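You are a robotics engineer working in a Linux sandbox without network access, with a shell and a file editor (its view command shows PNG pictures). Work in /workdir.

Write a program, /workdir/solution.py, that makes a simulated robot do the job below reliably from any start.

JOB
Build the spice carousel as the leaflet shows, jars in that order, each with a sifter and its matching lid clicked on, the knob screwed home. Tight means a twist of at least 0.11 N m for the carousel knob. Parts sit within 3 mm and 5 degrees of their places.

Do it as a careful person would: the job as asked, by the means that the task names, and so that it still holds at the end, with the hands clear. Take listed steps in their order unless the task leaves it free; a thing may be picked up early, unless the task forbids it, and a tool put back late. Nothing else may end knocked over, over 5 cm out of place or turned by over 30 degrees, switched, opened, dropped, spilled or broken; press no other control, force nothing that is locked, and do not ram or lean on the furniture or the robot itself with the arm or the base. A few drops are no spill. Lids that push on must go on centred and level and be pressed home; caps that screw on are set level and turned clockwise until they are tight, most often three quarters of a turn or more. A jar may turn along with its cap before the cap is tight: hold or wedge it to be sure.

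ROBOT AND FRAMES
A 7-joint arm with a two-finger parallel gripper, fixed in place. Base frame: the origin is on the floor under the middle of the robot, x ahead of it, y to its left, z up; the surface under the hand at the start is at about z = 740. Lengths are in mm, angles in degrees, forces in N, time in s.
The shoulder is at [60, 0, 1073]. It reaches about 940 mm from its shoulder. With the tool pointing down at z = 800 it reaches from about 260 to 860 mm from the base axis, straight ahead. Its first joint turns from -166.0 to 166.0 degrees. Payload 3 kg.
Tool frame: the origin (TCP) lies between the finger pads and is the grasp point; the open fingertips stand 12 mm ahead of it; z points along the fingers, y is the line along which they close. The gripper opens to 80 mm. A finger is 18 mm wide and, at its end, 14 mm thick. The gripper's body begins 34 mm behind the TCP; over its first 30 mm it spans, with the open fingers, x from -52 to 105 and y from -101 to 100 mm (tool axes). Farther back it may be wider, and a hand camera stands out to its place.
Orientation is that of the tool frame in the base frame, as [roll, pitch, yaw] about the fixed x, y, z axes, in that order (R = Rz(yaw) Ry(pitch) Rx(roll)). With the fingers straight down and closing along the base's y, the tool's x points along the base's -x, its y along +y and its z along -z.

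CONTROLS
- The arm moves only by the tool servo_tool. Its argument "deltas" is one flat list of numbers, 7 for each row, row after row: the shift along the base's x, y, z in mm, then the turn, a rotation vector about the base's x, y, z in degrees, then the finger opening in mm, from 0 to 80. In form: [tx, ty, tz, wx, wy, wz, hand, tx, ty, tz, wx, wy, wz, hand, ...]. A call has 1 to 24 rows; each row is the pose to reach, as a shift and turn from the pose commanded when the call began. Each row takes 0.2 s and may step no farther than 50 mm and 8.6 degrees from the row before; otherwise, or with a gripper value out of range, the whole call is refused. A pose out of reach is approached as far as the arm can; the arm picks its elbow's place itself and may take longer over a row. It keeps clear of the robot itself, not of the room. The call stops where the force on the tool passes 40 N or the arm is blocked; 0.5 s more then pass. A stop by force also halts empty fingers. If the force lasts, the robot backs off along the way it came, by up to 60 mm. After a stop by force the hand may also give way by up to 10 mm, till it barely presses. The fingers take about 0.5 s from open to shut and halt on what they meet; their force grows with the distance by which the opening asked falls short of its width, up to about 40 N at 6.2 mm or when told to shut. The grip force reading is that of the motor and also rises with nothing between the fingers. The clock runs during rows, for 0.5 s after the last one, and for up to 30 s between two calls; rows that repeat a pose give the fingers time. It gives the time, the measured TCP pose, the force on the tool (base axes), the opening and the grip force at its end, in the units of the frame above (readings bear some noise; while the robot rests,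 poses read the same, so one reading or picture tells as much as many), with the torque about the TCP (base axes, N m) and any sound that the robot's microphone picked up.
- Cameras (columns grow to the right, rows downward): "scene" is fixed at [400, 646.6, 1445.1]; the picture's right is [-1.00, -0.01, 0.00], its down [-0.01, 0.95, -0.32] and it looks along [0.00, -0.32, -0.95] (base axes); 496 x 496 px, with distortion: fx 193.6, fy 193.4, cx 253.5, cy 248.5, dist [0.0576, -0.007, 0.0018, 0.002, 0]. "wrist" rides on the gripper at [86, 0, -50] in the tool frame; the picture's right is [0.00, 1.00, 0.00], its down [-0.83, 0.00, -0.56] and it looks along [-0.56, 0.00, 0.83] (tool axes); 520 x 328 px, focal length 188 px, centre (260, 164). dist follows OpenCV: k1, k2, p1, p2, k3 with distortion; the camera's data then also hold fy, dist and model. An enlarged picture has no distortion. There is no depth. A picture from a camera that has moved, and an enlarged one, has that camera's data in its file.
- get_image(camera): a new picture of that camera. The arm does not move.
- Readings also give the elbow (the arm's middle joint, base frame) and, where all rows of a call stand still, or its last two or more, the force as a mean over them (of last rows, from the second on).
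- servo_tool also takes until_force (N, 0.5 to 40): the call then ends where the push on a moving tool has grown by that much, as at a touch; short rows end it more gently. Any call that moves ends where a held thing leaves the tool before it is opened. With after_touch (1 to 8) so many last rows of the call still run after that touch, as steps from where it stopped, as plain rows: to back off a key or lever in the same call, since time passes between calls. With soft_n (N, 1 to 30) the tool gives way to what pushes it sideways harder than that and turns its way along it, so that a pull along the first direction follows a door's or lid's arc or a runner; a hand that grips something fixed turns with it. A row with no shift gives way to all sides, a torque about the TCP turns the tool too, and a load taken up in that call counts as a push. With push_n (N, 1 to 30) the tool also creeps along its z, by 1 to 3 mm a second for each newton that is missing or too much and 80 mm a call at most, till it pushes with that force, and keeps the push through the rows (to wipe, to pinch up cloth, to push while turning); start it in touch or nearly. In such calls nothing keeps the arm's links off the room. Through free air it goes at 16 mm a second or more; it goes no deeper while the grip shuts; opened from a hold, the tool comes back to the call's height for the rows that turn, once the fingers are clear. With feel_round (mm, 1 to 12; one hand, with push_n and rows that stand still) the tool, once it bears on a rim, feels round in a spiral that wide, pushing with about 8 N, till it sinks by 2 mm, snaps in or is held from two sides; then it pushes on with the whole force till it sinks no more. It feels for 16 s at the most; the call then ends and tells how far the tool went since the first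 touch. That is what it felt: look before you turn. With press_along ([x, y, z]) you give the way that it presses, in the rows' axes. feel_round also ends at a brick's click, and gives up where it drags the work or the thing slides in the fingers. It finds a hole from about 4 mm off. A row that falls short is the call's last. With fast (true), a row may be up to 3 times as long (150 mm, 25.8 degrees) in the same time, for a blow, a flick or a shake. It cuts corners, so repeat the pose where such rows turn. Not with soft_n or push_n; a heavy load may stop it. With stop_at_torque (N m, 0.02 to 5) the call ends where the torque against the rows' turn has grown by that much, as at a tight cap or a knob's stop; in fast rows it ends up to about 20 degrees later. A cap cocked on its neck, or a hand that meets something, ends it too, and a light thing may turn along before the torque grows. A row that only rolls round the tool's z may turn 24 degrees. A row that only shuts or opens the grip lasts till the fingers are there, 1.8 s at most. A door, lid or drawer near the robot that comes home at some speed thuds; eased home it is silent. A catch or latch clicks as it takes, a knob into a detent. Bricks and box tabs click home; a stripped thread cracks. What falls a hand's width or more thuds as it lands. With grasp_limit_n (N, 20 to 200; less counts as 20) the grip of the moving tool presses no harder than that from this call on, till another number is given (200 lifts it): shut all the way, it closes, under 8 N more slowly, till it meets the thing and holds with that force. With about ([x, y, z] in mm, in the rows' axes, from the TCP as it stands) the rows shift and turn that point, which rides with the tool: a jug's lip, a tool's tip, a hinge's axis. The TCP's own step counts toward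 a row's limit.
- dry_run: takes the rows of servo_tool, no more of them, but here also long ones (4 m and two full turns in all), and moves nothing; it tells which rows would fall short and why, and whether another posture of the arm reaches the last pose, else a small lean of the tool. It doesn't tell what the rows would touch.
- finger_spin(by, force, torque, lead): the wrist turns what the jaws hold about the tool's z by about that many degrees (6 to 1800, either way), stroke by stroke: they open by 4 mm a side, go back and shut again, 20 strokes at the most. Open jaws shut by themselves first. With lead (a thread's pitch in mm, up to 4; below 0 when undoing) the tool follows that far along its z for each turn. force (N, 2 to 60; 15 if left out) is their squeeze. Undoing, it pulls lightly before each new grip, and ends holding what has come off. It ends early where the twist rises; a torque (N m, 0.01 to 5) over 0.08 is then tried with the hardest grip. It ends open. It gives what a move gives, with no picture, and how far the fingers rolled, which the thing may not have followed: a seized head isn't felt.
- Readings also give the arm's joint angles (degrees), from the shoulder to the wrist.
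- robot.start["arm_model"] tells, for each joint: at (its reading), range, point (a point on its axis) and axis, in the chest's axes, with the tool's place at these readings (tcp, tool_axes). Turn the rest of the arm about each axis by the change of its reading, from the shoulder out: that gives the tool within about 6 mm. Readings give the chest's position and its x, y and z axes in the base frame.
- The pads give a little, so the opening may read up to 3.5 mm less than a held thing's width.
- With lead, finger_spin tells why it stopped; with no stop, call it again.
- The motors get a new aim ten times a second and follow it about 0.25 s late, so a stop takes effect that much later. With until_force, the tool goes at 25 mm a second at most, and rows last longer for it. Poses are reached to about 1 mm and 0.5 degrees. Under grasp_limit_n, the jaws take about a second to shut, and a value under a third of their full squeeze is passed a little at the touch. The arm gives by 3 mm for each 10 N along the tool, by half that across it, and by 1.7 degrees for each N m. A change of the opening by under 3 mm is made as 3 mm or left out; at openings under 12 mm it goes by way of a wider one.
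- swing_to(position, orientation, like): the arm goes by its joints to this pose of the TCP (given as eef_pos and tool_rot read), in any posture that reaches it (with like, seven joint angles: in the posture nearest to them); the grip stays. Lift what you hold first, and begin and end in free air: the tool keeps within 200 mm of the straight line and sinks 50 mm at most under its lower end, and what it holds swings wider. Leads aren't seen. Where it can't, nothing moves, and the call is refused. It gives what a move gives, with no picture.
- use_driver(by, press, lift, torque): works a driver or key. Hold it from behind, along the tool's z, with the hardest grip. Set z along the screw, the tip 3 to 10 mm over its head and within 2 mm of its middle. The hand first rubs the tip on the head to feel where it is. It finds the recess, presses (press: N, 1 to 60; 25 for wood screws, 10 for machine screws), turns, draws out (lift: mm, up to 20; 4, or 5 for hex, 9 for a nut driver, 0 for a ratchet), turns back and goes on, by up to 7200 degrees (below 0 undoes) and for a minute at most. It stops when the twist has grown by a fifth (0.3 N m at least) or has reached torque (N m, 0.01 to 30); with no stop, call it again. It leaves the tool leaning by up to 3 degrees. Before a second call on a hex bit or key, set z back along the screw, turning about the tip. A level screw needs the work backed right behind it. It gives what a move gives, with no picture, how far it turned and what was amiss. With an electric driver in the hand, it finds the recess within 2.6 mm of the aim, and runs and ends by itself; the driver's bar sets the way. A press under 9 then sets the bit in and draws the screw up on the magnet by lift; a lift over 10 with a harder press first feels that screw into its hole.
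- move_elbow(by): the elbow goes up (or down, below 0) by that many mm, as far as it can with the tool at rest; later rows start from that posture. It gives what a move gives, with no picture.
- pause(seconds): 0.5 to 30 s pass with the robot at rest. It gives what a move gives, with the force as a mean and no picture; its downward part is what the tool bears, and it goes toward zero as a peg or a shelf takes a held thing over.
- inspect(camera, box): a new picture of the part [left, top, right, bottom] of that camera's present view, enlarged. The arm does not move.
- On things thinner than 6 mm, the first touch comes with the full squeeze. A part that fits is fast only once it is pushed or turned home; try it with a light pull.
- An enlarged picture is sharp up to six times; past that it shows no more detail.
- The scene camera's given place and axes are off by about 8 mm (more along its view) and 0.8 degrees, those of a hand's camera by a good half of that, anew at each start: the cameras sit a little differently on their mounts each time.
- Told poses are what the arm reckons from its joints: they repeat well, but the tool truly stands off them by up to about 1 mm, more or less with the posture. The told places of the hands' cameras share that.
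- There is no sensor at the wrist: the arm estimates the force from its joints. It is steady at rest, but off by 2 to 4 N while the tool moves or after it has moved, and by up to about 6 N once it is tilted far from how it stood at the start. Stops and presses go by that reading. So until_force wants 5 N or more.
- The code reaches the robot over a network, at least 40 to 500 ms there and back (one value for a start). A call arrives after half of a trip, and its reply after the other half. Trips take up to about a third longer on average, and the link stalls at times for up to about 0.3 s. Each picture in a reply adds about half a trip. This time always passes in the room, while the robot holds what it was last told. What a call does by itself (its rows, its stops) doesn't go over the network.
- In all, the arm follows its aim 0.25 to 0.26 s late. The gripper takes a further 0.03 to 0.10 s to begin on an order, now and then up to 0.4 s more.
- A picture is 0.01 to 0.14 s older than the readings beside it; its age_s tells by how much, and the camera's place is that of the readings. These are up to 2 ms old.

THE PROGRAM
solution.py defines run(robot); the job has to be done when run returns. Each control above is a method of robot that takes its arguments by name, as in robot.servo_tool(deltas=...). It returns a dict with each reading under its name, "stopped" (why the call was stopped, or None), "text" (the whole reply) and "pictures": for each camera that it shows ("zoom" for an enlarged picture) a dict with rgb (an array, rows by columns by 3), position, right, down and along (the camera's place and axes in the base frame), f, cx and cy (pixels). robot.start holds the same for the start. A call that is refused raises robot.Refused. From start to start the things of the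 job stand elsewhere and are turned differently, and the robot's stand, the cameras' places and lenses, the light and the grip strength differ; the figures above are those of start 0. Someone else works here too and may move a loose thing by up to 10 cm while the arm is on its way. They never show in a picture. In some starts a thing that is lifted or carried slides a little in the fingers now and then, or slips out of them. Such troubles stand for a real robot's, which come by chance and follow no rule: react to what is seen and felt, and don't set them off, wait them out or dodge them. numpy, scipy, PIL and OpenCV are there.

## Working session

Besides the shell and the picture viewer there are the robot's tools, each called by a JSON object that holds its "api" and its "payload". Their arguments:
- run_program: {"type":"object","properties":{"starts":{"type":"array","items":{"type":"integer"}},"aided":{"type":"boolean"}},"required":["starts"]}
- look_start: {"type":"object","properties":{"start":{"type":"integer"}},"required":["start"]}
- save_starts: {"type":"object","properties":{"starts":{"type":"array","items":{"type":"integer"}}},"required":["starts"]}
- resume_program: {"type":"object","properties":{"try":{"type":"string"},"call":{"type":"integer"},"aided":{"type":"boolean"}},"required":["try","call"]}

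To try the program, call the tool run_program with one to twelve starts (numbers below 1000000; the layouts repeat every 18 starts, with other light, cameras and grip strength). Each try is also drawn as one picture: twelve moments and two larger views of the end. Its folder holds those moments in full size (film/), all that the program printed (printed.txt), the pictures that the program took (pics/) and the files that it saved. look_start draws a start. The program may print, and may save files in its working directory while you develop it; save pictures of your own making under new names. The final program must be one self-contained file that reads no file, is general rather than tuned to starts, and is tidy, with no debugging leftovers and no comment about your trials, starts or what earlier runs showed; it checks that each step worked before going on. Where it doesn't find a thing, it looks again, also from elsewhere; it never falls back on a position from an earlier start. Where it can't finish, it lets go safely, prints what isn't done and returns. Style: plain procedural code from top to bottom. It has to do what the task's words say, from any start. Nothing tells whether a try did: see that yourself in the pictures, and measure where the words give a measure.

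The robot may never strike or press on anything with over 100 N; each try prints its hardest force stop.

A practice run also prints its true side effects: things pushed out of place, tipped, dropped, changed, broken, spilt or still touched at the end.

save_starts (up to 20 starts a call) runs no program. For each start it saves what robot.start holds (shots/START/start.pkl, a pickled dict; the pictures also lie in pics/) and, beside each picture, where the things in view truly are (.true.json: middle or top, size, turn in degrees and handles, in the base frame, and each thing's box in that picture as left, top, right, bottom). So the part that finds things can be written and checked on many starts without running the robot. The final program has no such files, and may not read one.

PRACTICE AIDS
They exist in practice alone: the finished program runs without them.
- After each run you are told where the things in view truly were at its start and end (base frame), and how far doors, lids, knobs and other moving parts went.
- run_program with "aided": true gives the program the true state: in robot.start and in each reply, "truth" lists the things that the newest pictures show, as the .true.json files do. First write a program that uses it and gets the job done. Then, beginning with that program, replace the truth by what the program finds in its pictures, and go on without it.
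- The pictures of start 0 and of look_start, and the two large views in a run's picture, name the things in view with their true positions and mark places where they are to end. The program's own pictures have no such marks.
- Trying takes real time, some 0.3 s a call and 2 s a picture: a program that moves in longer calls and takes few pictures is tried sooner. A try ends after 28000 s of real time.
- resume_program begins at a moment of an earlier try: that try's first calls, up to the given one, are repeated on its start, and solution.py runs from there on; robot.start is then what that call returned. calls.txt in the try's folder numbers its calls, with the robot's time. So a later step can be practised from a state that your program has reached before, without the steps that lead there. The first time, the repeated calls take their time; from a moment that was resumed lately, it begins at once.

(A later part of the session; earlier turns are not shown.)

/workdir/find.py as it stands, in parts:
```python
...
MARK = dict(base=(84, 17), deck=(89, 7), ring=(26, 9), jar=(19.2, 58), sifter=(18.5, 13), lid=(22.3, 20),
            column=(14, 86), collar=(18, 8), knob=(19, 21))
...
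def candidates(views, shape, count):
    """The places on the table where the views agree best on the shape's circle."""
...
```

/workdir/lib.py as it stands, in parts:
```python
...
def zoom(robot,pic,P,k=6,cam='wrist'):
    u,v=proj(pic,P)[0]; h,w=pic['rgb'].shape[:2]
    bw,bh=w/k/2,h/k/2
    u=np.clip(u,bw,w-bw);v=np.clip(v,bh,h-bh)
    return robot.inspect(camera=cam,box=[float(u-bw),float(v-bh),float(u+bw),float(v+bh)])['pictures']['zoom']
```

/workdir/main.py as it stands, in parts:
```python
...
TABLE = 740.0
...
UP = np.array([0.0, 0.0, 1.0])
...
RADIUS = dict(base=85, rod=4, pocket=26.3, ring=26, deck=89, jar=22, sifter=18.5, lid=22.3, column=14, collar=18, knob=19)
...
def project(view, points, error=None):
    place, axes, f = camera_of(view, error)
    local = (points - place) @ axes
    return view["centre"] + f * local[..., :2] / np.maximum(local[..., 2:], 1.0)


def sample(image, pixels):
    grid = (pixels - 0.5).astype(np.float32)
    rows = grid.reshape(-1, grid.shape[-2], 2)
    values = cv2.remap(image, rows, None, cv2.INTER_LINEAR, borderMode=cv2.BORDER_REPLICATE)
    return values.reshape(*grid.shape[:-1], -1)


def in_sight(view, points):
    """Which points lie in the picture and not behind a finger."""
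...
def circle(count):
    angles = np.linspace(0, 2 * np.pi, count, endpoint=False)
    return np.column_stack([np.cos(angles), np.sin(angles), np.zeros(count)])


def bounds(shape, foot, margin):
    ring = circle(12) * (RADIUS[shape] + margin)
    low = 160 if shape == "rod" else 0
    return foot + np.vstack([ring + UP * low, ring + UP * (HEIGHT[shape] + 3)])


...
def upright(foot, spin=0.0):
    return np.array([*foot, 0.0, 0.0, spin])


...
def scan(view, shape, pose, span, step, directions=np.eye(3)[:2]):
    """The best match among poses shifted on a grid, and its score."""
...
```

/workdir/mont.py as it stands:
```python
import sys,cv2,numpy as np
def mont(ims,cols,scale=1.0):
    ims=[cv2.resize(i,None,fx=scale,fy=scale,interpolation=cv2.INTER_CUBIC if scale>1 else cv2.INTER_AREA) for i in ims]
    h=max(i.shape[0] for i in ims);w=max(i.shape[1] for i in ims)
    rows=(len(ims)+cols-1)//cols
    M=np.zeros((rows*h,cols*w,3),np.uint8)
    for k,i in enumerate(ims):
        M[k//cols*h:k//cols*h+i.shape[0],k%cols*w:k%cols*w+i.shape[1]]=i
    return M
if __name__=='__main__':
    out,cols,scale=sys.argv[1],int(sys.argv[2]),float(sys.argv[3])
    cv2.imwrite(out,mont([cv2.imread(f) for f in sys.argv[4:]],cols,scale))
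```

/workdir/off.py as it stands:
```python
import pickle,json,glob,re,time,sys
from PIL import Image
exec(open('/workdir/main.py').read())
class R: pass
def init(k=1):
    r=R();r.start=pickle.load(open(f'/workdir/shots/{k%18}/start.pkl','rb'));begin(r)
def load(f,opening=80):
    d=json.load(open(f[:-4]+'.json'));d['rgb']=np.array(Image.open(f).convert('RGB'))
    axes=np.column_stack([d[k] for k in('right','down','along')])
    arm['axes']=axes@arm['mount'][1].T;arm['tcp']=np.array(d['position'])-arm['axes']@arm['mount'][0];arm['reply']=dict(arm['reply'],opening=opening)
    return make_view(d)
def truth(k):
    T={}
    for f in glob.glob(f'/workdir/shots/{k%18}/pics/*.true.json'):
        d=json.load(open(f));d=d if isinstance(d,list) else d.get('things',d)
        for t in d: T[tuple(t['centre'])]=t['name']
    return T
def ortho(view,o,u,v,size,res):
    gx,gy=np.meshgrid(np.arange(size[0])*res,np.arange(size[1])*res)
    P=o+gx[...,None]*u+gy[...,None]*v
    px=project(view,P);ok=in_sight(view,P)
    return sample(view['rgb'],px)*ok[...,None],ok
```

```bash
cd /workdir && tail -20 solution.py | cut -c1-200; ls runs | tail -20; ls runs/038_start18/pics; nproc; free -g
```

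```text
def note(tag):
    r=arm['reply']
    extra=[l for l in r['text'].split('\n') if l.split(':')[0] not in('time','eef_pos','tool_rot','wrist_force','wrist_torque','opening','finger_force','joint angles','elbow','chest position','chest a
    print(tag,'t',r['time'],r['eef_pos'],'F',r['wrist_force'],'open',r['opening'],r['finger_force'],[e[:70] for e in extra])

def run(robot):
    begin(robot)
    c=robot.start['pictures']['scene'];p=np.array(c['position']);a=np.array(c['along']);aim=heading(p+a*(TABLE-p[2])/a[2])
    b=BASES[min(range(18),key=lambda k:np.linalg.norm(np.array(STARTS[k])-arm['tcp']))]
    hs=aim+np.arange(-105,106,15);hs=hs[np.abs(hs-heading(b))<68]
    if heading(arm['tcp'])>aim: hs=hs[::-1]
    for h in hs:
        axes=attitude(h+90,34)
        travel(robot,polar(h,630,TABLE+400)-axes@arm['mount'][0],h+90,34)
        robot.inspect(camera='wrist',box=[92,10,428,222])
    h=heading(b)
    travel(robot,polar(h,reach(b)-30,TABLE+280),h,0)
    robot.get_image(camera='wrist')
BASES=[[500.0, 355.0, 831.0], [641.0, -21.0, 831.0], [624.0, -22.0, 831.0], [570.0, 139.0, 831.0], [376.0, 557.0, 831.0], [622.0, 28.0, 831.0], [389.0, 402.0, 831.0], [737.0, -142.0, 831.0], [625.0, -
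STARTS=[[405.5, 231.8, 984.9], [356.0, -289.1, 1088.6], [502.2, 204.6, 1040.4], [479.9, -206.9, 1049.3], [227.8, 421.2, 1051.1], [481.9, -23.8, 1082.1], [428.7, 227.6, 988.6], [526.1, 44.3, 1030.6], [
035_start0
035_start1
035_start2
035_start3
035_start4
035_start5
036_start1
037_start1
038_start18
038_start19
038_start20
038_start21
038_start22
038_start23
038_start24
038_start25
038_start26
038_start27
038_start28
038_start29
000_scene.json
000_scene.png
000_wrist.json
000_wrist.png
002_zoom.json
002_zoom.png
005_zoom.json
005_zoom.png
007_zoom.json
007_zoom.png
010_zoom.json
010_zoom.png
012_zoom.json
012_zoom.png
015_zoom.json
015_zoom.png
017_zoom.json
017_zoom.png
020_zoom.json
020_zoom.png
022_zoom.json
022_zoom.png
026_wrist.json
026_wrist.png
2
               total        used        free      shared  buff/cache   available
Mem:               3           0           3           0           0           3
Swap:              0           0           0
```

```bash
cd /workdir && python3 mont.py v/a.png 3 0.8 runs/038_start18/pics/*zoom.png runs/038_start18/pics/0*wrist.png | tail -1
```

```text
(no output)
```

View /workdir/v/a.png

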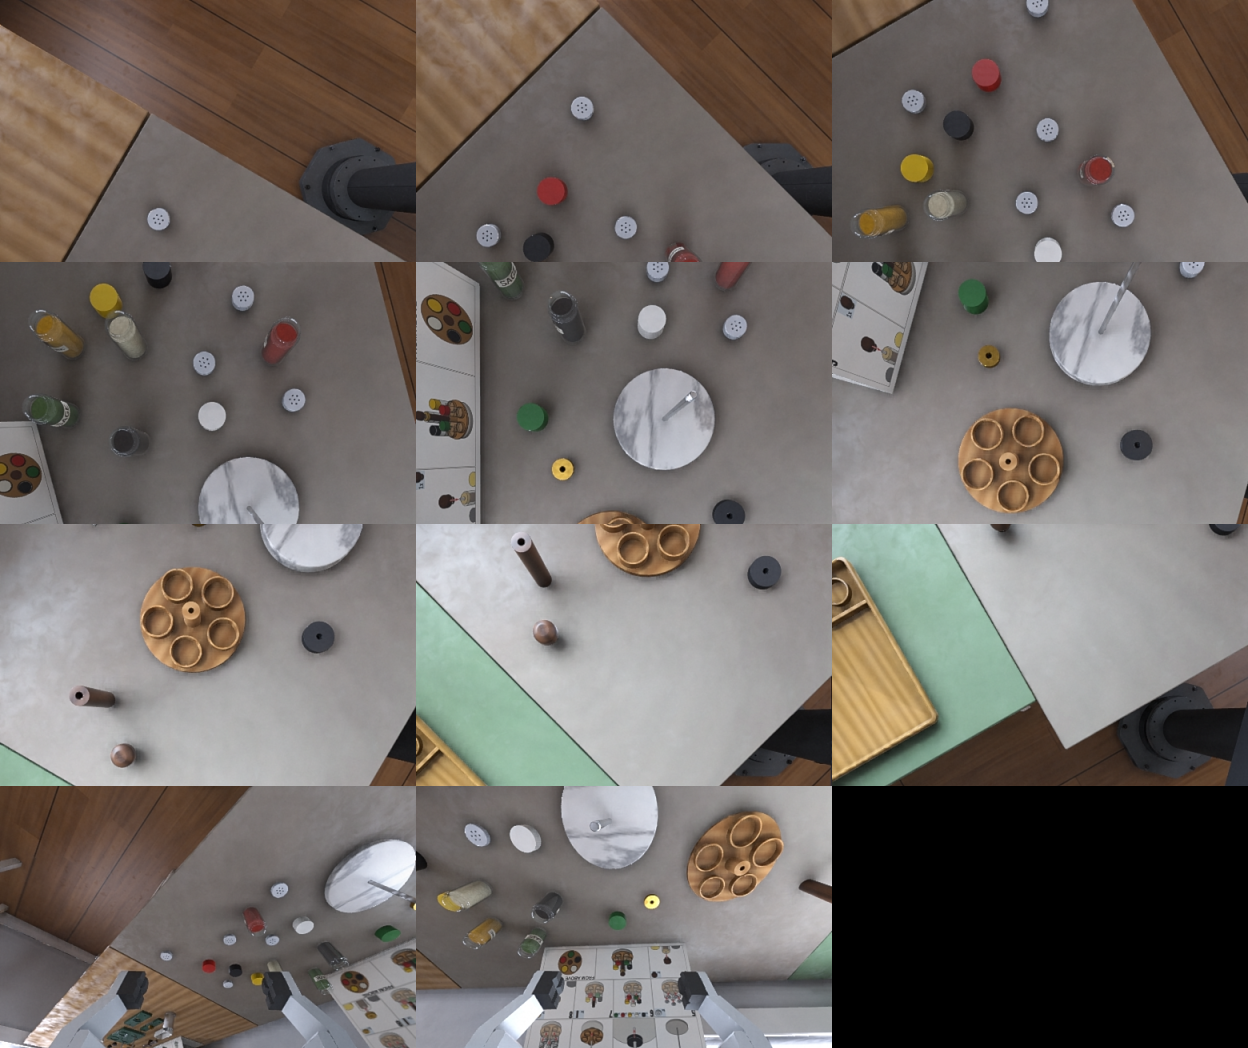

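{"api": "run_program", "payload": {"starts": [30,31,32,33,34,35]}}

```text
start 30: the program ran to its end; ended at 27 s after 21 calls; force stops 0; side effects: none; picture: runs/039_start30/film.png
truly, at the start (base frame, mm): carousel base middle [715.0, 30.0, 831.0], turned -164.0 degrees; glide ring middle [565.0, 466.0, 745.0], turned 166.0 degrees; carousel deck middle [565.0, 259.0, 761.0], turned -79.0 degrees; carousel column middle [830.0, 228.0, 784.0], turned -7.0 degrees; brass carousel collar middle [470.0, 521.0, 744.0], turned -127.0 degrees; sage spice jar middle [555.0, -236.0, 779.0], turned -125.0 degrees; spice sifter middle [633.0, -292.0, 747.0], turned 82.0 degrees; paprika spice jar middle [428.0, -472.0, 779.0], turned 14.0 degrees; spice sifter middle [722.0, -141.0, 747.0], turned -167.0 degrees; turmeric spice jar middle [714.0, -215.0, 779.0], turned 59.0 degrees; spice sifter middle [860.0, -353.0, 747.0], turned 25.0 degrees; garlic spice jar middle [519.0, -58.0, 779.0], turned -130.0 degrees; spice sifter middle [638.0, -386.0, 747.0], turned -80.0 degrees; pepper spice jar middle [536.0, -449.0, 779.0], turned -102.0 degrees; spice sifter middle [857.0, -292.0, 747.0], turned -172.0 degrees; carousel knob middle [713.0, 455.0, 757.0], turned -129.0 degrees
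truly, at the end (base frame, mm): carousel base middle [715.0, 30.0, 831.0], turned -164.0 degrees; glide ring middle [565.0, 466.0, 745.0], turned 166.0 degrees; carousel deck middle [565.0, 259.0, 761.0], turned -79.0 degrees; carousel column middle [830.0, 228.0, 784.0], turned -7.0 degrees; brass carousel collar middle [470.0, 521.0, 744.0], turned -127.0 degrees; sage spice jar middle [555.0, -236.0, 779.0], turned -125.0 degrees; spice sifter middle [633.0, -292.0, 747.0], turned 82.0 degrees; paprika spice jar middle [428.0, -472.0, 779.0], turned 14.0 degrees; spice sifter middle [722.0, -141.0, 747.0], turned -167.0 degrees; turmeric spice jar middle [714.0, -215.0, 779.0], turned 59.0 degrees; spice sifter middle [860.0, -353.0, 747.0], turned 25.0 degrees; garlic spice jar middle [519.0, -58.0, 779.0], turned -130.0 degrees; spice sifter middle [638.0, -386.0, 747.0], turned -80.0 degrees; pepper spice jar middle [536.0, -449.0, 779.0], turned -102.0 degrees; spice sifter middle [857.0, -292.0, 747.0], turned -172.0 degrees; carousel knob middle [713.0, 455.0, 757.0], turned -129.0 degrees

start 31: the program ran to its end; ended at 26 s after 21 calls; force stops 0; side effects: none; picture: runs/039_start31/film.png
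truly, at the start (base frame, mm): carousel base middle [594.0, 80.0, 831.0], turned -89.0 degrees; glide ring middle [572.0, 454.0, 745.0], turned 81.0 degrees; carousel deck middle [569.0, 289.0, 761.0], turned 3.0 degrees; carousel column middle [823.0, 115.0, 784.0], turned 104.0 degrees; brass carousel collar middle [690.0, 489.0, 744.0], turned 128.0 degrees; sage spice jar middle [808.0, -394.0, 779.0], turned -94.0 degrees; spice sifter middle [614.0, -252.0, 747.0], turned 35.0 degrees; paprika spice jar middle [694.0, -427.0, 779.0], turned -11.0 degrees; spice sifter middle [904.0, -215.0, 747.0], turned -8.0 degrees; turmeric spice jar middle [840.0, -220.0, 779.0], turned -19.0 degrees; spice sifter middle [674.0, -48.0, 747.0], turned 53.0 degrees; garlic spice jar middle [770.0, -39.0, 779.0], turned -23.0 degrees; spice sifter middle [794.0, -139.0, 747.0], turned -75.0 degrees; pepper spice jar middle [595.0, -161.0, 779.0], turned -114.0 degrees; spice sifter middle [483.0, -230.0, 747.0], turned -178.0 degrees; carousel knob middle [751.0, 268.0, 757.0], turned 155.0 degrees
truly, at the end (base frame, mm): carousel base middle [594.0, 80.0, 831.0], turned -89.0 degrees; glide ring middle [572.0, 454.0, 745.0], turned 81.0 degrees; carousel deck middle [569.0, 289.0, 761.0], turned 3.0 degrees; carousel column middle [823.0, 115.0, 784.0], turned 104.0 degrees; brass carousel collar middle [690.0, 489.0, 744.0], turned 128.0 degrees; sage spice jar middle [808.0, -394.0, 779.0], turned -94.0 degrees; spice sifter middle [614.0, -252.0, 747.0], turned 35.0 degrees; paprika spice jar middle [694.0, -427.0, 779.0], turned -11.0 degrees; spice sifter middle [904.0, -215.0, 747.0], turned -8.0 degrees; turmeric spice jar middle [840.0, -220.0, 779.0],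 turned -19.0 degrees; spice sifter middle [674.0, -48.0, 747.0], turned 53.0 degrees; garlic spice jar middle [770.0, -39.0, 779.0], turned -23.0 degrees; spice sifter middle [794.0, -139.0, 747.0], turned -75.0 degrees; pepper spice jar middle [595.0, -161.0, 779.0], turned -114.0 degrees; spice sifter middle [483.0, -230.0, 747.0], turned -178.0 degrees; carousel knob middle [751.0, 268.0, 757.0], turned 155.0 degrees

start 32: the program ran to its end; ended at 28 s after 21 calls; force stops 0; side effects: none; picture: runs/039_start32/film.png
truly, at the start (base frame, mm): carousel base middle [661.0, -22.0, 831.0], turned 3.0 degrees; glide ring middle [760.0, 241.0, 745.0], turned 88.0 degrees; carousel deck middle [501.0, 245.0, 761.0], turned -25.0 degrees; carousel column middle [801.0, -197.0, 784.0], turned 152.0 degrees; brass carousel collar middle [668.0, 478.0, 744.0], turned -24.0 degrees; sage spice jar middle [530.0, -235.0, 779.0], turned 168.0 degrees; spice sifter middle [505.0, -60.0, 747.0], turned 93.0 degrees; paprika spice jar middle [586.0, -497.0, 779.0], turned -124.0 degrees; spice sifter middle [616.0, -248.0, 747.0], turned 102.0 degrees; turmeric spice jar middle [643.0, -174.0, 779.0], turned -171.0 degrees; spice sifter middle [503.0, -153.0, 747.0], turned 163.0 degrees; garlic spice jar middle [642.0, -394.0, 779.0], turned -170.0 degrees; spice sifter middle [471.0, -363.0, 747.0], turned 170.0 degrees; pepper spice jar middle [690.0, -558.0, 779.0], turned 82.0 degrees; spice sifter middle [733.0, -215.0, 747.0], turned 56.0 degrees; carousel knob middle [856.0, 386.0, 757.0], turned 60.0 degrees
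truly, at the end (base frame, mm): carousel base middle [661.0, -22.0, 831.0], turned 3.0 degrees; glide ring middle [760.0, 241.0, 745.0], turned 88.0 degrees; carousel deck middle [501.0, 245.0, 761.0], turned -25.0 degrees; carousel column middle [801.0, -197.0, 784.0], turned 152.0 degrees; brass carousel collar middle [668.0, 478.0, 744.0], turned -24.0 degrees; sage spice jar middle [530.0, -235.0, 779.0], turned 168.0 degrees; spice sifter middle [505.0, -60.0, 747.0], turned 93.0 degrees; paprika spice jar middle [586.0, -497.0, 779.0], turned -124.0 degrees; spice sifter middle [616.0, -248.0, 747.0], turned 102.0 degrees; turmeric spice jar middle [643.0, -174.0, 779.0], turned -171.0 degrees; spice sifter middle [503.0, -153.0, 747.0], turned 163.0 degrees; garlic spice jar middle [642.0, -394.0, 779.0], turned -170.0 degrees; spice sifter middle [471.0, -363.0, 747.0], turned 170.0 degrees; pepper spice jar middle [690.0, -558.0, 779.0], turned 82.0 degrees; spice sifter middle [733.0, -215.0, 747.0], turned 56.0 degrees; carousel knob middle [856.0, 386.0, 757.0], turned 60.0 degrees

start 33: the program ran to its end; ended at 24 s after 20 calls; force stops 0; side effects: none; picture: runs/039_start33/film.png
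truly, at the start (base frame, mm): carousel base middle [641.0, -55.0, 831.0], turned 81.0 degrees; glide ring middle [511.0, 108.0, 745.0], turned 66.0 degrees; carousel deck middle [475.0, 333.0, 761.0], turned 107.0 degrees; carousel column middle [637.0, 294.0, 784.0], turned 53.0 degrees; brass carousel collar middle [389.0, -73.0, 744.0], turned 23.0 degrees; sage spice jar middle [707.0, -493.0, 779.0], turned 64.0 degrees; spice sifter middle [514.0, -343.0, 747.0], turned -130.0 degrees; paprika spice jar middle [740.0, -280.0, 779.0], turned 158.0 degrees; spice sifter middle [817.0, -67.0, 747.0], turned 6.0 degrees; turmeric spice jar middle [801.0, -359.0, 779.0], turned 8.0 degrees; spice sifter middle [684.0, -191.0, 747.0], turned -161.0 degrees; garlic spice jar middle [662.0, -598.0, 779.0], turned 129.0 degrees; spice sifter middle [709.0, -416.0, 747.0], turned -147.0 degrees; pepper spice jar middle [790.0, -149.0, 779.0], turned -154.0 degrees; spice sifter middle [599.0, -306.0, 747.0], turned 106.0 degrees; carousel knob middle [867.0, 195.0, 757.0], turned -27.0 degrees
truly, at the end (base frame, mm): carousel base middle [641.0, -55.0, 831.0], turned 81.0 degrees; glide ring middle [511.0, 108.0, 745.0], turned 66.0 degrees; carousel deck middle [475.0, 333.0, 761.0], turned 107.0 degrees; carousel column middle [637.0, 294.0, 784.0], turned 53.0 degrees; brass carousel collar middle [389.0, -73.0, 744.0], turned 23.0 degrees; sage spice jar middle [707.0, -493.0, 779.0], turned 64.0 degrees; spice sifter middle [514.0, -343.0, 747.0], turned -130.0 degrees; paprika spice jar middle [740.0, -280.0, 779.0], turned 158.0 degrees; spice sifter middle [817.0, -67.0, 747.0], turned 6.0 degrees; turmeric spice jar middle [801.0, -359.0, 779.0],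 turned 8.0 degrees; spice sifter middle [684.0, -191.0, 747.0], turned -161.0 degrees; garlic spice jar middle [662.0, -598.0, 779.0], turned 129.0 degrees; spice sifter middle [709.0, -416.0, 747.0], turned -147.0 degrees; pepper spice jar middle [790.0, -149.0, 779.0], turned -154.0 degrees; spice sifter middle [599.0, -306.0, 747.0], turned 106.0 degrees; carousel knob middle [867.0, 195.0, 757.0], turned -27.0 degrees

start 34: the program ran to its end; ended at 24 s after 19 calls; force stops 0; side effects: none; picture: runs/039_start34/film.png
truly, at the start (base frame, mm): carousel base middle [530.0, 68.0, 831.0], turned 177.0 degrees; glide ring middle [627.0, 522.0, 745.0], turned 107.0 degrees; carousel deck middle [500.0, 311.0, 761.0], turned 29.0 degrees; carousel column middle [699.0, 288.0, 784.0], turned 11.0 degrees; brass carousel collar middle [817.0, 385.0, 744.0], turned -146.0 degrees; sage spice jar middle [682.0, 3.0, 779.0], turned 146.0 degrees; spice sifter middle [789.0, 73.0, 747.0], turned 99.0 degrees; paprika spice jar middle [672.0, -166.0, 779.0], turned 123.0 degrees; spice sifter middle [711.0, -418.0, 747.0], turned 19.0 degrees; turmeric spice jar middle [777.0, -151.0, 779.0], turned 57.0 degrees; spice sifter middle [357.0, -361.0, 747.0], turned -140.0 degrees; garlic spice jar middle [805.0, -265.0, 779.0], turned -175.0 degrees; spice sifter middle [836.0, -410.0, 747.0], turned 110.0 degrees; pepper spice jar middle [560.0, -296.0, 779.0], turned 52.0 degrees; spice sifter middle [640.0, -369.0, 747.0], turned 72.0 degrees; carousel knob middle [755.0, 251.0, 757.0], turned -79.0 degrees
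truly, at the end (base frame, mm): carousel base middle [530.0, 68.0, 831.0], turned 177.0 degrees; glide ring middle [627.0, 522.0, 745.0], turned 107.0 degrees; carousel deck middle [500.0, 311.0, 761.0], turned 29.0 degrees; carousel column middle [699.0, 288.0, 784.0], turned 11.0 degrees; brass carousel collar middle [817.0, 385.0, 744.0], turned -146.0 degrees; sage spice jar middle [682.0, 3.0, 779.0], turned 146.0 degrees; spice sifter middle [789.0, 73.0, 747.0], turned 99.0 degrees; paprika spice jar middle [672.0, -166.0, 779.0], turned 123.0 degrees; spice sifter middle [711.0, -418.0, 747.0], turned 19.0 degrees; turmeric spice jar middle [777.0, -151.0, 779.0], turned 57.0 degrees; spice sifter middle [357.0, -361.0, 747.0], turned -140.0 degrees; garlic spice jar middle [805.0, -265.0, 779.0], turned -175.0 degrees; spice sifter middle [836.0, -410.0, 747.0], turned 110.0 degrees; pepper spice jar middle [560.0, -296.0, 779.0], turned 52.0 degrees; spice sifter middle [640.0, -369.0, 747.0], turned 72.0 degrees; carousel knob middle [755.0, 251.0, 757.0], turned -79.0 degrees

start 35: the program ran to its end; ended at 32 s after 21 calls; force stops 0; side effects: none; picture: runs/039_start35/film.png
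truly, at the start (base frame, mm): carousel base middle [656.0, -40.0, 831.0], turned -93.0 degrees; glide ring middle [400.0, 457.0, 745.0], turned -93.0 degrees; carousel deck middle [621.0, 170.0, 761.0], turned 12.0 degrees; carousel column middle [724.0, -220.0, 784.0], turned 115.0 degrees; brass carousel collar middle [479.0, 236.0, 744.0], turned 163.0 degrees; sage spice jar middle [663.0, -574.0, 779.0], turned 118.0 degrees; spice sifter middle [512.0, -10.0, 747.0], turned 84.0 degrees; paprika spice jar middle [651.0, -232.0, 779.0], turned 102.0 degrees; spice sifter middle [755.0, -453.0, 747.0], turned 122.0 degrees; turmeric spice jar middle [819.0, 112.0, 779.0], turned -5.0 degrees; spice sifter middle [524.0, -392.0, 747.0], turned -70.0 degrees; garlic spice jar middle [815.0, -311.0, 779.0], turned -4.0 degrees; spice sifter middle [568.0, -223.0, 747.0], turned 160.0 degrees; pepper spice jar middle [790.0, -124.0, 779.0], turned 60.0 degrees; spice sifter middle [500.0, -490.0, 747.0], turned -157.0 degrees; carousel knob middle [808.0, 310.0, 757.0], turned 74.0 degrees
truly, at the end (base frame, mm): carousel base middle [656.0, -40.0, 831.0], turned -93.0 degrees; glide ring middle [400.0, 457.0, 745.0], turned -93.0 degrees; carousel deck middle [621.0, 170.0, 761.0], turned 12.0 degrees; carousel column middle [724.0, -220.0, 784.0], turned 115.0 degrees; brass carousel collar middle [479.0, 236.0, 744.0], turned 163.0 degrees; sage spice jar middle [663.0, -574.0, 779.0], turned 118.0 degrees; spice sifter middle [512.0, -10.0, 747.0], turned 84.0 degrees; paprika spice jar middle [651.0, -232.0, 779.0], turned 102.0 degrees; spice sifter middle [755.0, -453.0, 747.0], turned 122.0 degrees; turmeric spice jar middle [819.0, 112.0, 779.0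], turned -5.0 degrees; spice sifter middle [524.0, -392.0, 747.0], turned -70.0 degrees; garlic spice jar middle [815.0, -311.0, 779.0], turned -4.0 degrees; spice sifter middle [568.0, -223.0, 747.0], turned 160.0 degrees; pepper spice jar middle [790.0, -124.0, 779.0], turned 60.0 degrees; spice sifter middle [500.0, -490.0, 747.0], turned -157.0 degrees; carousel knob middle [808.0, 310.0, 757.0], turned 74.0 degrees
```

```bash
cd /workdir && cat > d1.py <<'EOF'
exec(open('off.py').read()); exec(open('find.py').read())
def data(k):
    d=glob.glob(f'runs/03[89]_start{18+k}')[0]
    init(k)
    views=[load(f) for f in sorted(glob.glob(d+'/pics/*zoom.png'))]
    out=load(sorted(glob.glob(d+'/pics/*wrist.png'))[-1])
    return views,out
if __name__=='__main__':
  for k in range(0,18,3):
    views,out=data(k);T=truth(k)
    print('layout',k,len(T),views[0]['f'],views[0]['rgb'].shape,views[3]['axes'][:,2].round(3))
    t=time.time()
    for shape in MARK:
        c=candidates(views,shape,14)
        s=''
        for p,sc in c[:14 if shape in('lid','jar','sifter') else 8]:
            d={n:np.hypot(q[0]-p[0],q[1]-p[1]) for q,n in sorted(T.items(),key=lambda i:-np.hypot(i[0][0]-p[0],i[0][1]-p[1]))}
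            n=min(d,key=d.get)
            s+=f" {n.split()[-1][:4] if d[n]<12 else '-'}:{sc:.2f}"
        print(' ',shape,s)
    print(time.time()-t)
EOF
python3 d1.py
```

```text
layout 0 16 291.5 (328, 520, 3) [-0.005  0.002 -1.   ]
  base  base:0.61 deck:0.51 -:0.22 -:0.21 -:0.21 -:0.20 -:0.20 -:0.20
  deck  deck:0.69 base:0.57 -:0.21 -:0.21 -:0.20 -:0.19 -:0.19 -:0.19
  ring  -:0.68 -:0.65 -:0.65 -:0.64 ring:0.64 -:0.64 -:0.61 -:0.61
  jar  jar:0.67 jar:0.61 jar:0.59 -:0.54 jar:0.47 jar:0.44 -:0.44 -:0.41 -:0.39 -:0.38 -:0.35 -:0.34 -:0.34 -:0.33
  sifter  sift:0.75 sift:0.74 sift:0.72 sift:0.72 sift:0.71 coll:0.69 -:0.56 -:0.54 -:0.51 -:0.51 -:0.49 -:0.43 -:0.41 -:0.41
  lid  -:0.74 -:0.74 -:0.67 -:0.66 -:0.65 -:0.65 -:0.64 -:0.63 -:0.62 coll:0.59 -:0.58 sift:0.56 sift:0.55 sift:0.54
  column  -:0.61 -:0.49 -:0.48 colu:0.46 -:0.45 -:0.44 -:0.43 jar:0.43
  collar  sift:0.74 sift:0.73 sift:0.73 coll:0.73 sift:0.73 sift:0.72 -:0.56 -:0.56
  knob  sift:0.64 sift:0.63 sift:0.61 coll:0.61 sift:0.60 sift:0.59 -:0.54 -:0.51
4.342770099639893
layout 3 16 291.5 (328, 520, 3) [ 0.002  0.004 -1.   ]
  base  base:0.58 deck:0.53 -:0.20 -:0.19 -:0.19 -:0.17 -:0.17 -:0.16
  deck  deck:0.67 base:0.61 -:0.21 -:0.19 -:0.18 -:0.17 -:0.16 -:0.16
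  ring  -:0.67 -:0.65 -:0.63 -:0.63 -:0.62 -:0.61 -:0.60 sift:0.58
  jar  jar:0.67 jar:0.66 jar:0.64 -:0.60 -:0.59 -:0.54 jar:0.54 jar:0.51 -:0.50 -:0.41 -:0.40 -:0.39 -:0.38 knob:0.38
  sifter  sift:0.73 sift:0.72 sift:0.71 sift:0.66 sift:0.66 coll:0.64 -:0.56 -:0.55 -:0.53 -:0.52 -:0.51 -:0.47 -:0.46 knob:0.42
  lid  -:0.71 -:0.68 -:0.67 -:0.66 -:0.64 -:0.63 -:0.61 -:0.60 coll:0.59 -:0.58 sift:0.58 sift:0.58 sift:0.54 sift:0.53
  column  -:0.65 -:0.63 jar:0.60 jar:0.58 colu:0.51 -:0.43 -:0.41 -:0.41
  collar  sift:0.78 sift:0.77 sift:0.76 sift:0.75 sift:0.66 coll:0.65 -:0.58 -:0.56
  knob  sift:0.62 coll:0.61 sift:0.60 sift:0.60 sift:0.57 -:0.55 -:0.54 -:0.53
3.7400126457214355
layout 6 16 291.5 (328, 520, 3) [-0.001 -0.005 -1.   ]
  base  base:0.44 -:0.41 -:0.28 -:0.19 -:0.19 -:0.17 -:0.17 -:0.15
  deck  deck:0.48 base:0.43 -:0.24 -:0.17 -:0.16 -:0.16 -:0.16 -:0.16
  ring  -:0.61 ring:0.60 -:0.60 -:0.59 -:0.59 -:0.58 -:0.56 -:0.53
  jar  jar:0.67 jar:0.60 -:0.49 jar:0.46 jar:0.45 -:0.42 jar:0.42 -:0.38 -:0.37 -:0.33 -:0.31 -:0.31 -:0.30 -:0.30
  sifter  sift:0.64 sift:0.64 sift:0.63 -:0.60 sift:0.59 sift:0.57 knob:0.47 -:0.46 -:0.46 -:0.45 -:0.45 -:0.41 -:0.40 -:0.38
  lid  -:0.70 -:0.69 -:0.68 -:0.57 -:0.56 -:0.56 -:0.56 -:0.55 -:0.55 -:0.46 -:0.44 -:0.43 -:0.43 sift:0.40
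  column  -:0.64 -:0.64 -:0.49 -:0.43 -:0.42 -:0.41 colu:0.40 -:0.39
  collar  sift:0.73 sift:0.72 sift:0.70 sift:0.70 sift:0.67 coll:0.66 -:0.48 -:0.46
  knob  -:0.55 -:0.51 -:0.48 -:0.47 -:0.46 -:0.46 -:0.46 sift:0.44
4.383294343948364
layout 9 16 291.5 (328, 520, 3) [ 0.001 -0.001 -1.   ]
  base  base:0.71 deck:0.50 -:0.36 -:0.24 -:0.23 -:0.22 -:0.22 -:0.22
  deck  deck:0.67 base:0.59 -:0.31 -:0.23 -:0.21 -:0.21 -:0.21 -:0.20
  ring  ring:0.70 -:0.70 -:0.70 -:0.68 -:0.64 -:0.64 -:0.63 sift:0.63
  jar  jar:0.67 jar:0.63 jar:0.60 jar:0.52 -:0.44 -:0.43 -:0.42 -:0.42 jar:0.41 -:0.40 -:0.37 -:0.36 -:0.35 -:0.35
  sifter  sift:0.85 sift:0.82 sift:0.79 sift:0.79 sift:0.78 coll:0.71 -:0.57 -:0.57 -:0.54 -:0.53 -:0.51 -:0.43 -:0.42 jar:0.41
  lid  -:0.82 -:0.80 -:0.79 -:0.74 -:0.72 -:0.69 -:0.68 -:0.67 -:0.63 coll:0.62 sift:0.60 sift:0.59 sift:0.58 sift:0.58
  column  jar:0.59 jar:0.57 colu:0.57 jar:0.49 jar:0.45 -:0.41 coll:0.41 -:0.41
  collar  sift:0.81 sift:0.80 sift:0.78 sift:0.78 sift:0.76 coll:0.74 -:0.57 -:0.55
  knob  sift:0.73 sift:0.73 sift:0.69 sift:0.67 sift:0.65 coll:0.64 -:0.58 -:0.56
4.183322191238403
layout 12 16 291.5 (328, 520, 3) [-0.002  0.006 -1.   ]
  base  base:0.53 deck:0.37 -:0.17 -:0.16 -:0.16 -:0.15 -:0.15 -:0.15
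  deck  deck:0.50 base:0.38 -:0.17 -:0.15 -:0.15 -:0.14 -:0.14 -:0.14
  ring  ring:0.69 -:0.59 -:0.59 -:0.58 -:0.58 -:0.57 -:0.57 -:0.54
  jar  jar:0.69 jar:0.66 jar:0.57 -:0.48 jar:0.46 -:0.43 jar:0.43 -:0.37 -:0.36 -:0.34 -:0.34 -:0.33 -:0.32 -:0.30
  sifter  sift:0.77 sift:0.76 sift:0.75 sift:0.74 sift:0.64 coll:0.59 -:0.52 -:0.50 -:0.47 -:0.47 -:0.46 -:0.39 deck:0.38 knob:0.37
  lid  -:0.77 -:0.71 -:0.62 -:0.61 -:0.60 -:0.59 -:0.59 -:0.59 -:0.57 -:0.47 -:0.47 ring:0.44 sift:0.43 -:0.43
  column  -:0.62 -:0.59 -:0.57 colu:0.41 -:0.39 jar:0.39 -:0.39 -:0.38
  collar  sift:0.78 sift:0.76 sift:0.76 sift:0.74 coll:0.66 sift:0.64 -:0.52 -:0.47
  knob  -:0.64 -:0.63 sift:0.62 sift:0.55 sift:0.53 -:0.50 coll:0.47 -:0.47
3.953166961669922
layout 15 16 291.5 (328, 520, 3) [ 0.004  0.007 -1.   ]
  base  base:0.66 deck:0.48 -:0.18 -:0.18 -:0.18 -:0.18 -:0.18 -:0.18
  deck  deck:0.67 base:0.53 -:0.19 -:0.17 -:0.17 -:0.17 -:0.17 -:0.16
  ring  ring:0.69 -:0.63 -:0.63 -:0.63 -:0.63 -:0.62 -:0.61 -:0.58
  jar  jar:0.64 jar:0.61 jar:0.57 jar:0.48 -:0.46 -:0.42 -:0.40 -:0.40 -:0.40 -:0.39 jar:0.38 -:0.36 -:0.35 -:0.35
  sifter  sift:0.81 sift:0.79 sift:0.76 sift:0.75 sift:0.75 coll:0.70 -:0.54 -:0.54 -:0.54 -:0.54 -:0.52 -:0.46 -:0.43 -:0.41
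  lid  -:0.81 -:0.75 -:0.72 -:0.69 -:0.66 -:0.66 -:0.66 -:0.65 -:0.62 sift:0.59 -:0.58 sift:0.57 sift:0.55 -:0.55
  column  jar:0.57 jar:0.55 colu:0.54 jar:0.51 -:0.44 -:0.42 -:0.40 -:0.40
  collar  coll:0.79 sift:0.70 sift:0.70 sift:0.70 sift:0.68 sift:0.67 -:0.54 -:0.54
  knob  sift:0.75 sift:0.72 sift:0.72 sift:0.66 sift:0.66 -:0.55 -:0.54 -:0.54
4.146973133087158
```

```bash
cd /workdir && cat > d2.py <<'EOF'
exec(open('d1.py').read().split("if __name__")[0])
TOP=dict(ring=(16,10),jar=(7,60),sifter=(13.5,15),lid=(12,22),column=(9.5,88),collar=(11.5,9),knob=(8,34))
def near(views,p,n=2):
    return sorted(views,key=lambda v:np.linalg.norm(v['place'][:2]-p[:2]))[:n]
def fit(views,shape,pose):
    r=[]
    for v in near(views,pose):
        if in_sight(v,bounds(shape,pose[:3],0)).mean()>0.7:
            p,s=scan(v,shape,pose,7,1.0);r.append((s,p,v))
    return r
rows=[];LIDS={}
for k in range(18):
    views,out=data(k);T=truth(k)
    items=[(n,upright([q[0],q[1],TABLE])) for q,n in T.items() if n.split()[-1] in TOP]
    items.sort(key=lambda i:(i[0].split()[-1],i[0]))
    L=[]
    for p,sc in candidates(views,'lid',25):
        if min(np.hypot(q[0]-p[0],q[1]-p[1])-(80 if n.split()[-1] in('deck','base') else 0) for q,n in T.items())<25: continue
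        r=fit(views,'lid',p)
        if r: L.append((np.mean([a[0] for a in r]),r[0][1]))
    L.sort(key=lambda a:-a[0]);print(k,[round(a[0],2) for a in L[:8]])
    items+=[('lid',p) for s,p in L[:5]];LIDS[k]=[p[:2].round().tolist() for s,p in L[:5]]
    row=[]
    for n,p in items:
        shape=n.split()[-1];v=near(views,p)[0];p,s=scan(v,shape,p,8,1.0)
        c=project(v,p[:3]+UP*TOP[shape][1]*0.7)
        row.append(cv2.getRectSubPix(v['rgb'],(56,56),tuple(float(x) for x in c)))
    rows.append(np.hstack(row))
w=max(r.shape[1] for r in rows)
cv2.imwrite('v/a.png',cv2.resize(np.vstack([np.pad(r,((0,0),(0,w-r.shape[1]),(0,0))) for r in rows])[...,::-1],None,fx=1.25,fy=1.25))
json.dump(LIDS,open('lids.json','w'))
EOF
python3 d2.py
```

```text
0 [np.float64(0.99), np.float64(0.95), np.float64(0.94), np.float64(0.91), np.float64(0.87), np.float64(0.65), np.float64(0.61), np.float64(0.51)]
1 [np.float64(0.98), np.float64(0.97), np.float64(0.94), np.float64(0.93), np.float64(0.89), np.float64(0.47), np.float64(0.38), np.float64(0.34)]
2 [np.float64(0.98), np.float64(0.95), np.float64(0.92), np.float64(0.92), np.float64(0.81), np.float64(0.48), np.float64(0.41), np.float64(0.39)]
3 [np.float64(0.98), np.float64(0.96), np.float64(0.94), np.float64(0.92), np.float64(0.9), np.float64(0.63), np.float64(0.46), np.float64(0.45)]
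4 [np.float64(0.98), np.float64(0.94), np.float64(0.92), np.float64(0.9), np.float64(0.78), np.float64(0.46), np.float64(0.42)]
5 [np.float64(0.97), np.float64(0.96), np.float64(0.91), np.float64(0.9), np.float64(0.89), np.float64(0.51), np.float64(0.46), np.float64(0.37)]
6 [np.float64(0.96), np.float64(0.94), np.float64(0.94), np.float64(0.85), np.float64(0.84), np.float64(0.44), np.float64(0.33)]
7 [np.float64(0.98), np.float64(0.95), np.float64(0.94), np.float64(0.94), np.float64(0.91), np.float64(0.77), np.float64(0.67), np.float64(0.63)]
8 [np.float64(0.97), np.float64(0.97), np.float64(0.91), np.float64(0.9), np.float64(0.79), np.float64(0.61), np.float64(0.59), np.float64(0.4)]
9 [np.float64(0.98), np.float64(0.96), np.float64(0.93), np.float64(0.91), np.float64(0.86), np.float64(0.69), np.float64(0.51), np.float64(0.49)]
10 [np.float64(0.98), np.float64(0.95), np.float64(0.94), np.float64(0.91), np.float64(0.91), np.float64(0.53), np.float64(0.48), np.float64(0.45)]
11 [np.float64(0.97), np.float64(0.97), np.float64(0.94), np.float64(0.93), np.float64(0.89), np.float64(0.52), np.float64(0.31), np.float64(0.26)]
12 [np.float64(0.97), np.float64(0.85), np.float64(0.74), np.float64(0.7), np.float64(0.58), np.float64(0.49), np.float64(0.44), np.float64(0.34)]
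13 [np.float64(0.97), np.float64(0.96), np.float64(0.95), np.float64(0.89), np.float64(0.88), np.float64(0.49), np.float64(0.41)]
14 [np.float64(0.98), np.float64(0.97), np.float64(0.94), np.float64(0.9), np.float64(0.9), np.float64(0.46), np.float64(0.4)]
15 [np.float64(0.98), np.float64(0.96), np.float64(0.92), np.float64(0.92), np.float64(0.87), np.float64(0.8), np.float64(0.6), np.float64(0.41)]
16 [np.float64(0.97), np.float64(0.96), np.float64(0.9), np.float64(0.9), np.float64(0.87), np.float64(0.59), np.float64(0.46), np.float64(0.39)]
17 [np.float64(0.99), np.float64(0.97), np.float64(0.95), np.float64(0.91), np.float64(0.83), np.float64(0.69), np.float64(0.64), np.float64(0.51)]
```

View /workdir/v/a.png

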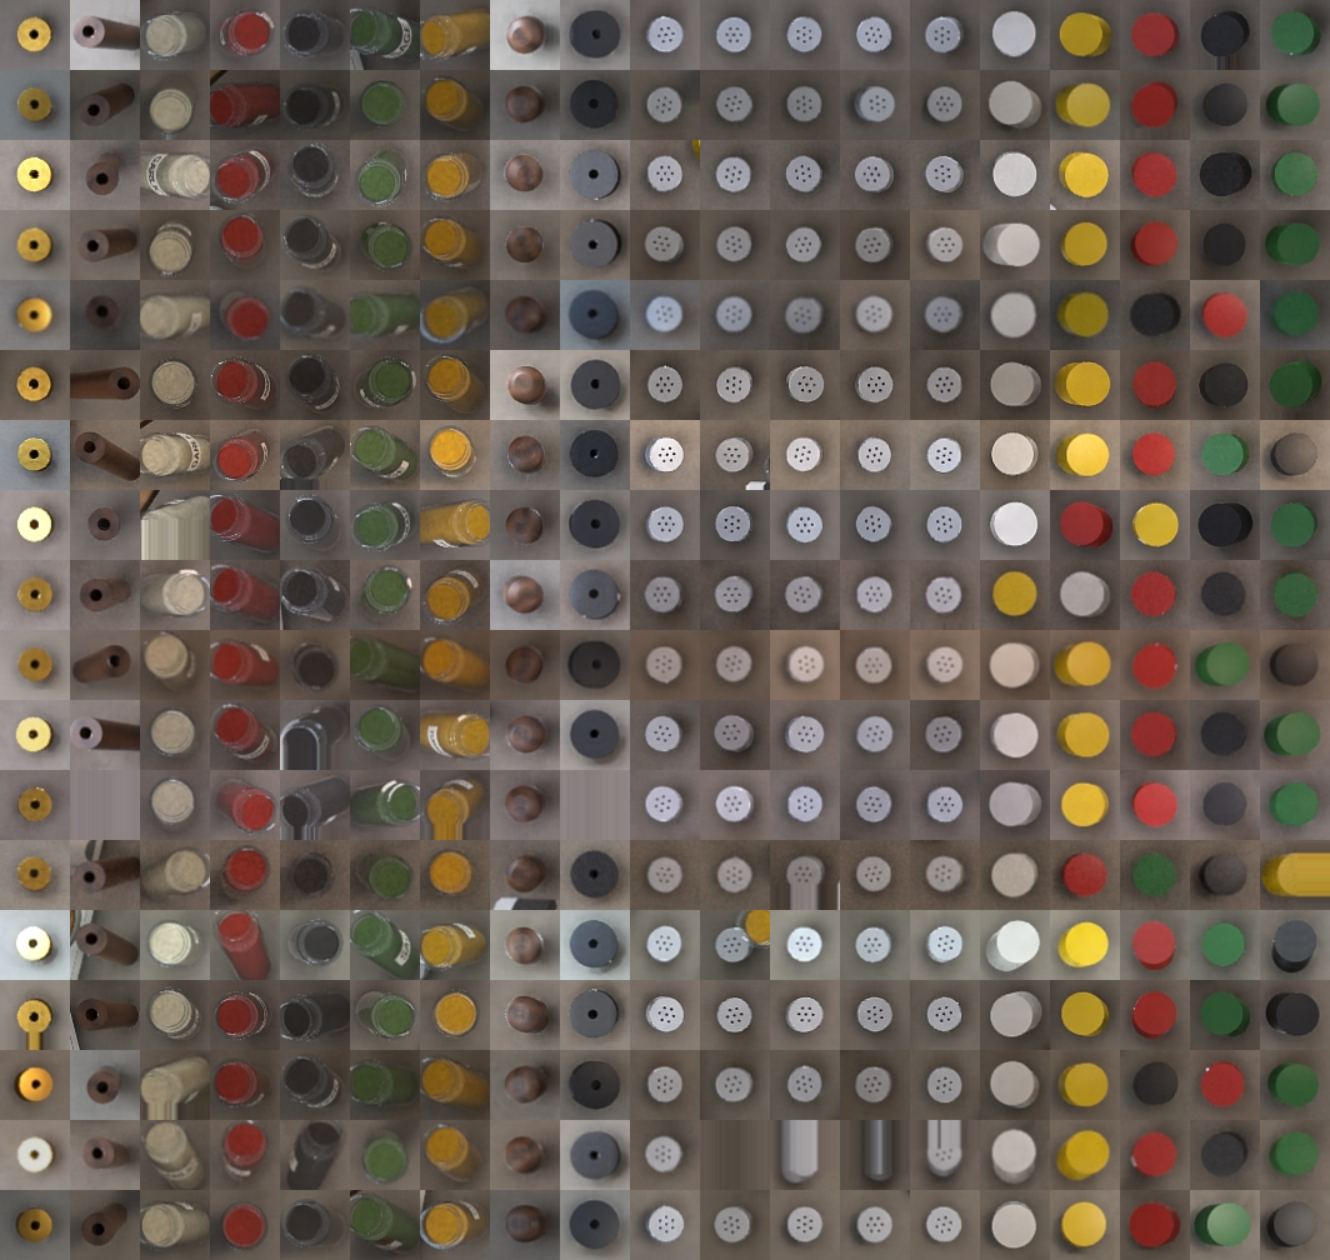

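```bash
cd /workdir && cat > d3.py <<'EOF'
exec(open('d2.py').read().split("rows=[]")[0])
LIDS=json.load(open('lids.json'))
def tint(view,shape,pose):
    r,z=TOP[shape]
    rings=np.array([pose[:3]+UP*z+circle(24)*r,pose[:3]+UP*z+circle(24)*(1.5 if shape!='sifter' else 7),pose[:3]+circle(24)*(RADIUS[shape]+22)])
    top,mid,table=np.log(np.median(sample(view['rgb'],project(view,rings)),axis=1)+4.0)
    c=top-table
    return np.array([c.mean(),c[0]-c[1],c[1]-c[2],(mid-top).mean()])
F={}
for k in range(18):
    views,out=data(k);T=truth(k)
    items=[(n,upright([q[0],q[1],TABLE])) for q,n in T.items() if n.split()[-1] in TOP]+[('lid',upright([*p,TABLE])) for p in LIDS[str(k)]]
    for n,p in items:
        shape=n.split()[-1]
        for s,q,v in fit(views,shape,p):
            t=tint(v,shape,q);m=n
            if shape=='lid':
                m='lid '+('red' if t[1]>.5 else 'green' if t[1]<-.25 else 'yellow' if t[2]>.5 else 'white' if t[0]>0.05 else 'black')
            F.setdefault(m,[]).append([*t,s,np.linalg.norm((q-p)[:2])])
np.set_printoptions(precision=2,suppress=True,linewidth=200)
for n,f in sorted(F.items()):
    f=np.array(f);print(f'{n:22s}',len(f),'med',np.median(f,0),'min',f.min(0),'max',f.max(0))
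EOF
python3 d3.py
```

```text
brass carousel collar  27 med [-0.04  0.18  0.77 -1.94  0.92  4.47] min [-0.6  -0.08 -0.03 -2.92  0.78  2.  ] max [ 0.49  0.26  0.93 -0.79  0.96  8.06]
carousel column        25 med [-0.39  0.17  0.04 -2.12  0.85  3.  ] min [-0.63  0.03 -0.05 -2.55  0.62  1.  ] max [ 0.12  0.23  0.16 -1.38  0.94  8.6 ]
carousel knob          29 med [-0.29  0.14  0.03 -0.07  0.75  3.61] min [-0.57  0.07 -0.06 -0.2   0.53  0.  ] max [-0.07  0.26  0.15  0.04  0.87  9.22]
garlic spice jar       29 med [ 0.44 -0.02  0.07  0.    0.62  4.  ] min [ 0.36 -0.05  0.05 -0.02  0.25  1.  ] max [0.5  0.   0.1  0.03 0.74 7.28]
glide ring             25 med [-0.7  -0.07 -0.11 -1.64  0.92  3.16] min [-0.9  -0.1  -0.14 -2.58  0.7   1.  ] max [-0.13  0.02 -0.08 -0.66  0.97  9.22]
lid black              30 med [-0.63 -0.07 -0.11  0.01  0.9   1.  ] min [-0.82 -0.09 -0.14 -0.05  0.71  0.  ] max [-0.15  0.03 -0.02  0.06  0.94  4.47]
lid green              32 med [-0.29 -0.58  0.36  0.    0.89  1.  ] min [-0.4  -0.67  0.21 -0.03  0.72  0.  ] max [-0.05 -0.33  0.44  0.06  0.93  5.1 ]
lid red                31 med [-0.25  0.93 -0.02  0.    0.94  1.  ] min [-0.44  0.68 -0.09 -0.03  0.85  0.  ] max [-0.01  1.11  0.05  0.03  0.95  3.61]
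lid white              29 med [ 0.65 -0.06 -0.06  0.    0.98  1.  ] min [ 0.53 -0.08 -0.08 -0.02  0.95  0.  ] max [ 0.74 -0.04 -0.05  0.01  0.99  4.24]
lid yellow             29 med [0.1  0.09 1.13 0.01 0.96 1.  ] min [-0.05 -0.02  0.77 -0.02  0.89  0.  ] max [0.23 0.11 1.52 0.03 0.98 7.07]
paprika spice jar      27 med [-0.42  0.84  0.1  -0.02  0.64  4.47] min [-0.48  0.61 -0.01 -0.1   0.51  1.  ] max [-0.25  0.91  0.13  0.07  0.89  7.62]
pepper spice jar       27 med [-0.63  0.   -0.05 -0.01  0.56  4.12] min [-0.69 -0.03 -0.09 -0.06  0.44  1.  ] max [-0.5   0.03 -0.02  0.05  0.68  7.62]
sage spice jar         26 med [-0.25 -0.28  0.38 -0.02  0.54  3.16] min [-0.34 -0.32  0.21 -0.06  0.46  0.  ] max [-0.1  -0.22  0.43  0.07  0.72  7.62]
spice sifter           142 med [ 0.51 -0.09 -0.11 -0.12  0.93  3.61] min [ 0.42 -0.11 -0.19 -0.26  0.63  1.  ] max [ 0.61 -0.06 -0.09 -0.01  0.95  9.22]
turmeric spice jar     27 med [-0.04  0.21  1.07 -0.02  0.66  3.61] min [-0.11  0.16  0.65 -0.08  0.55  1.  ] max [0.11 0.25 1.18 0.01 0.86 7.62]
```

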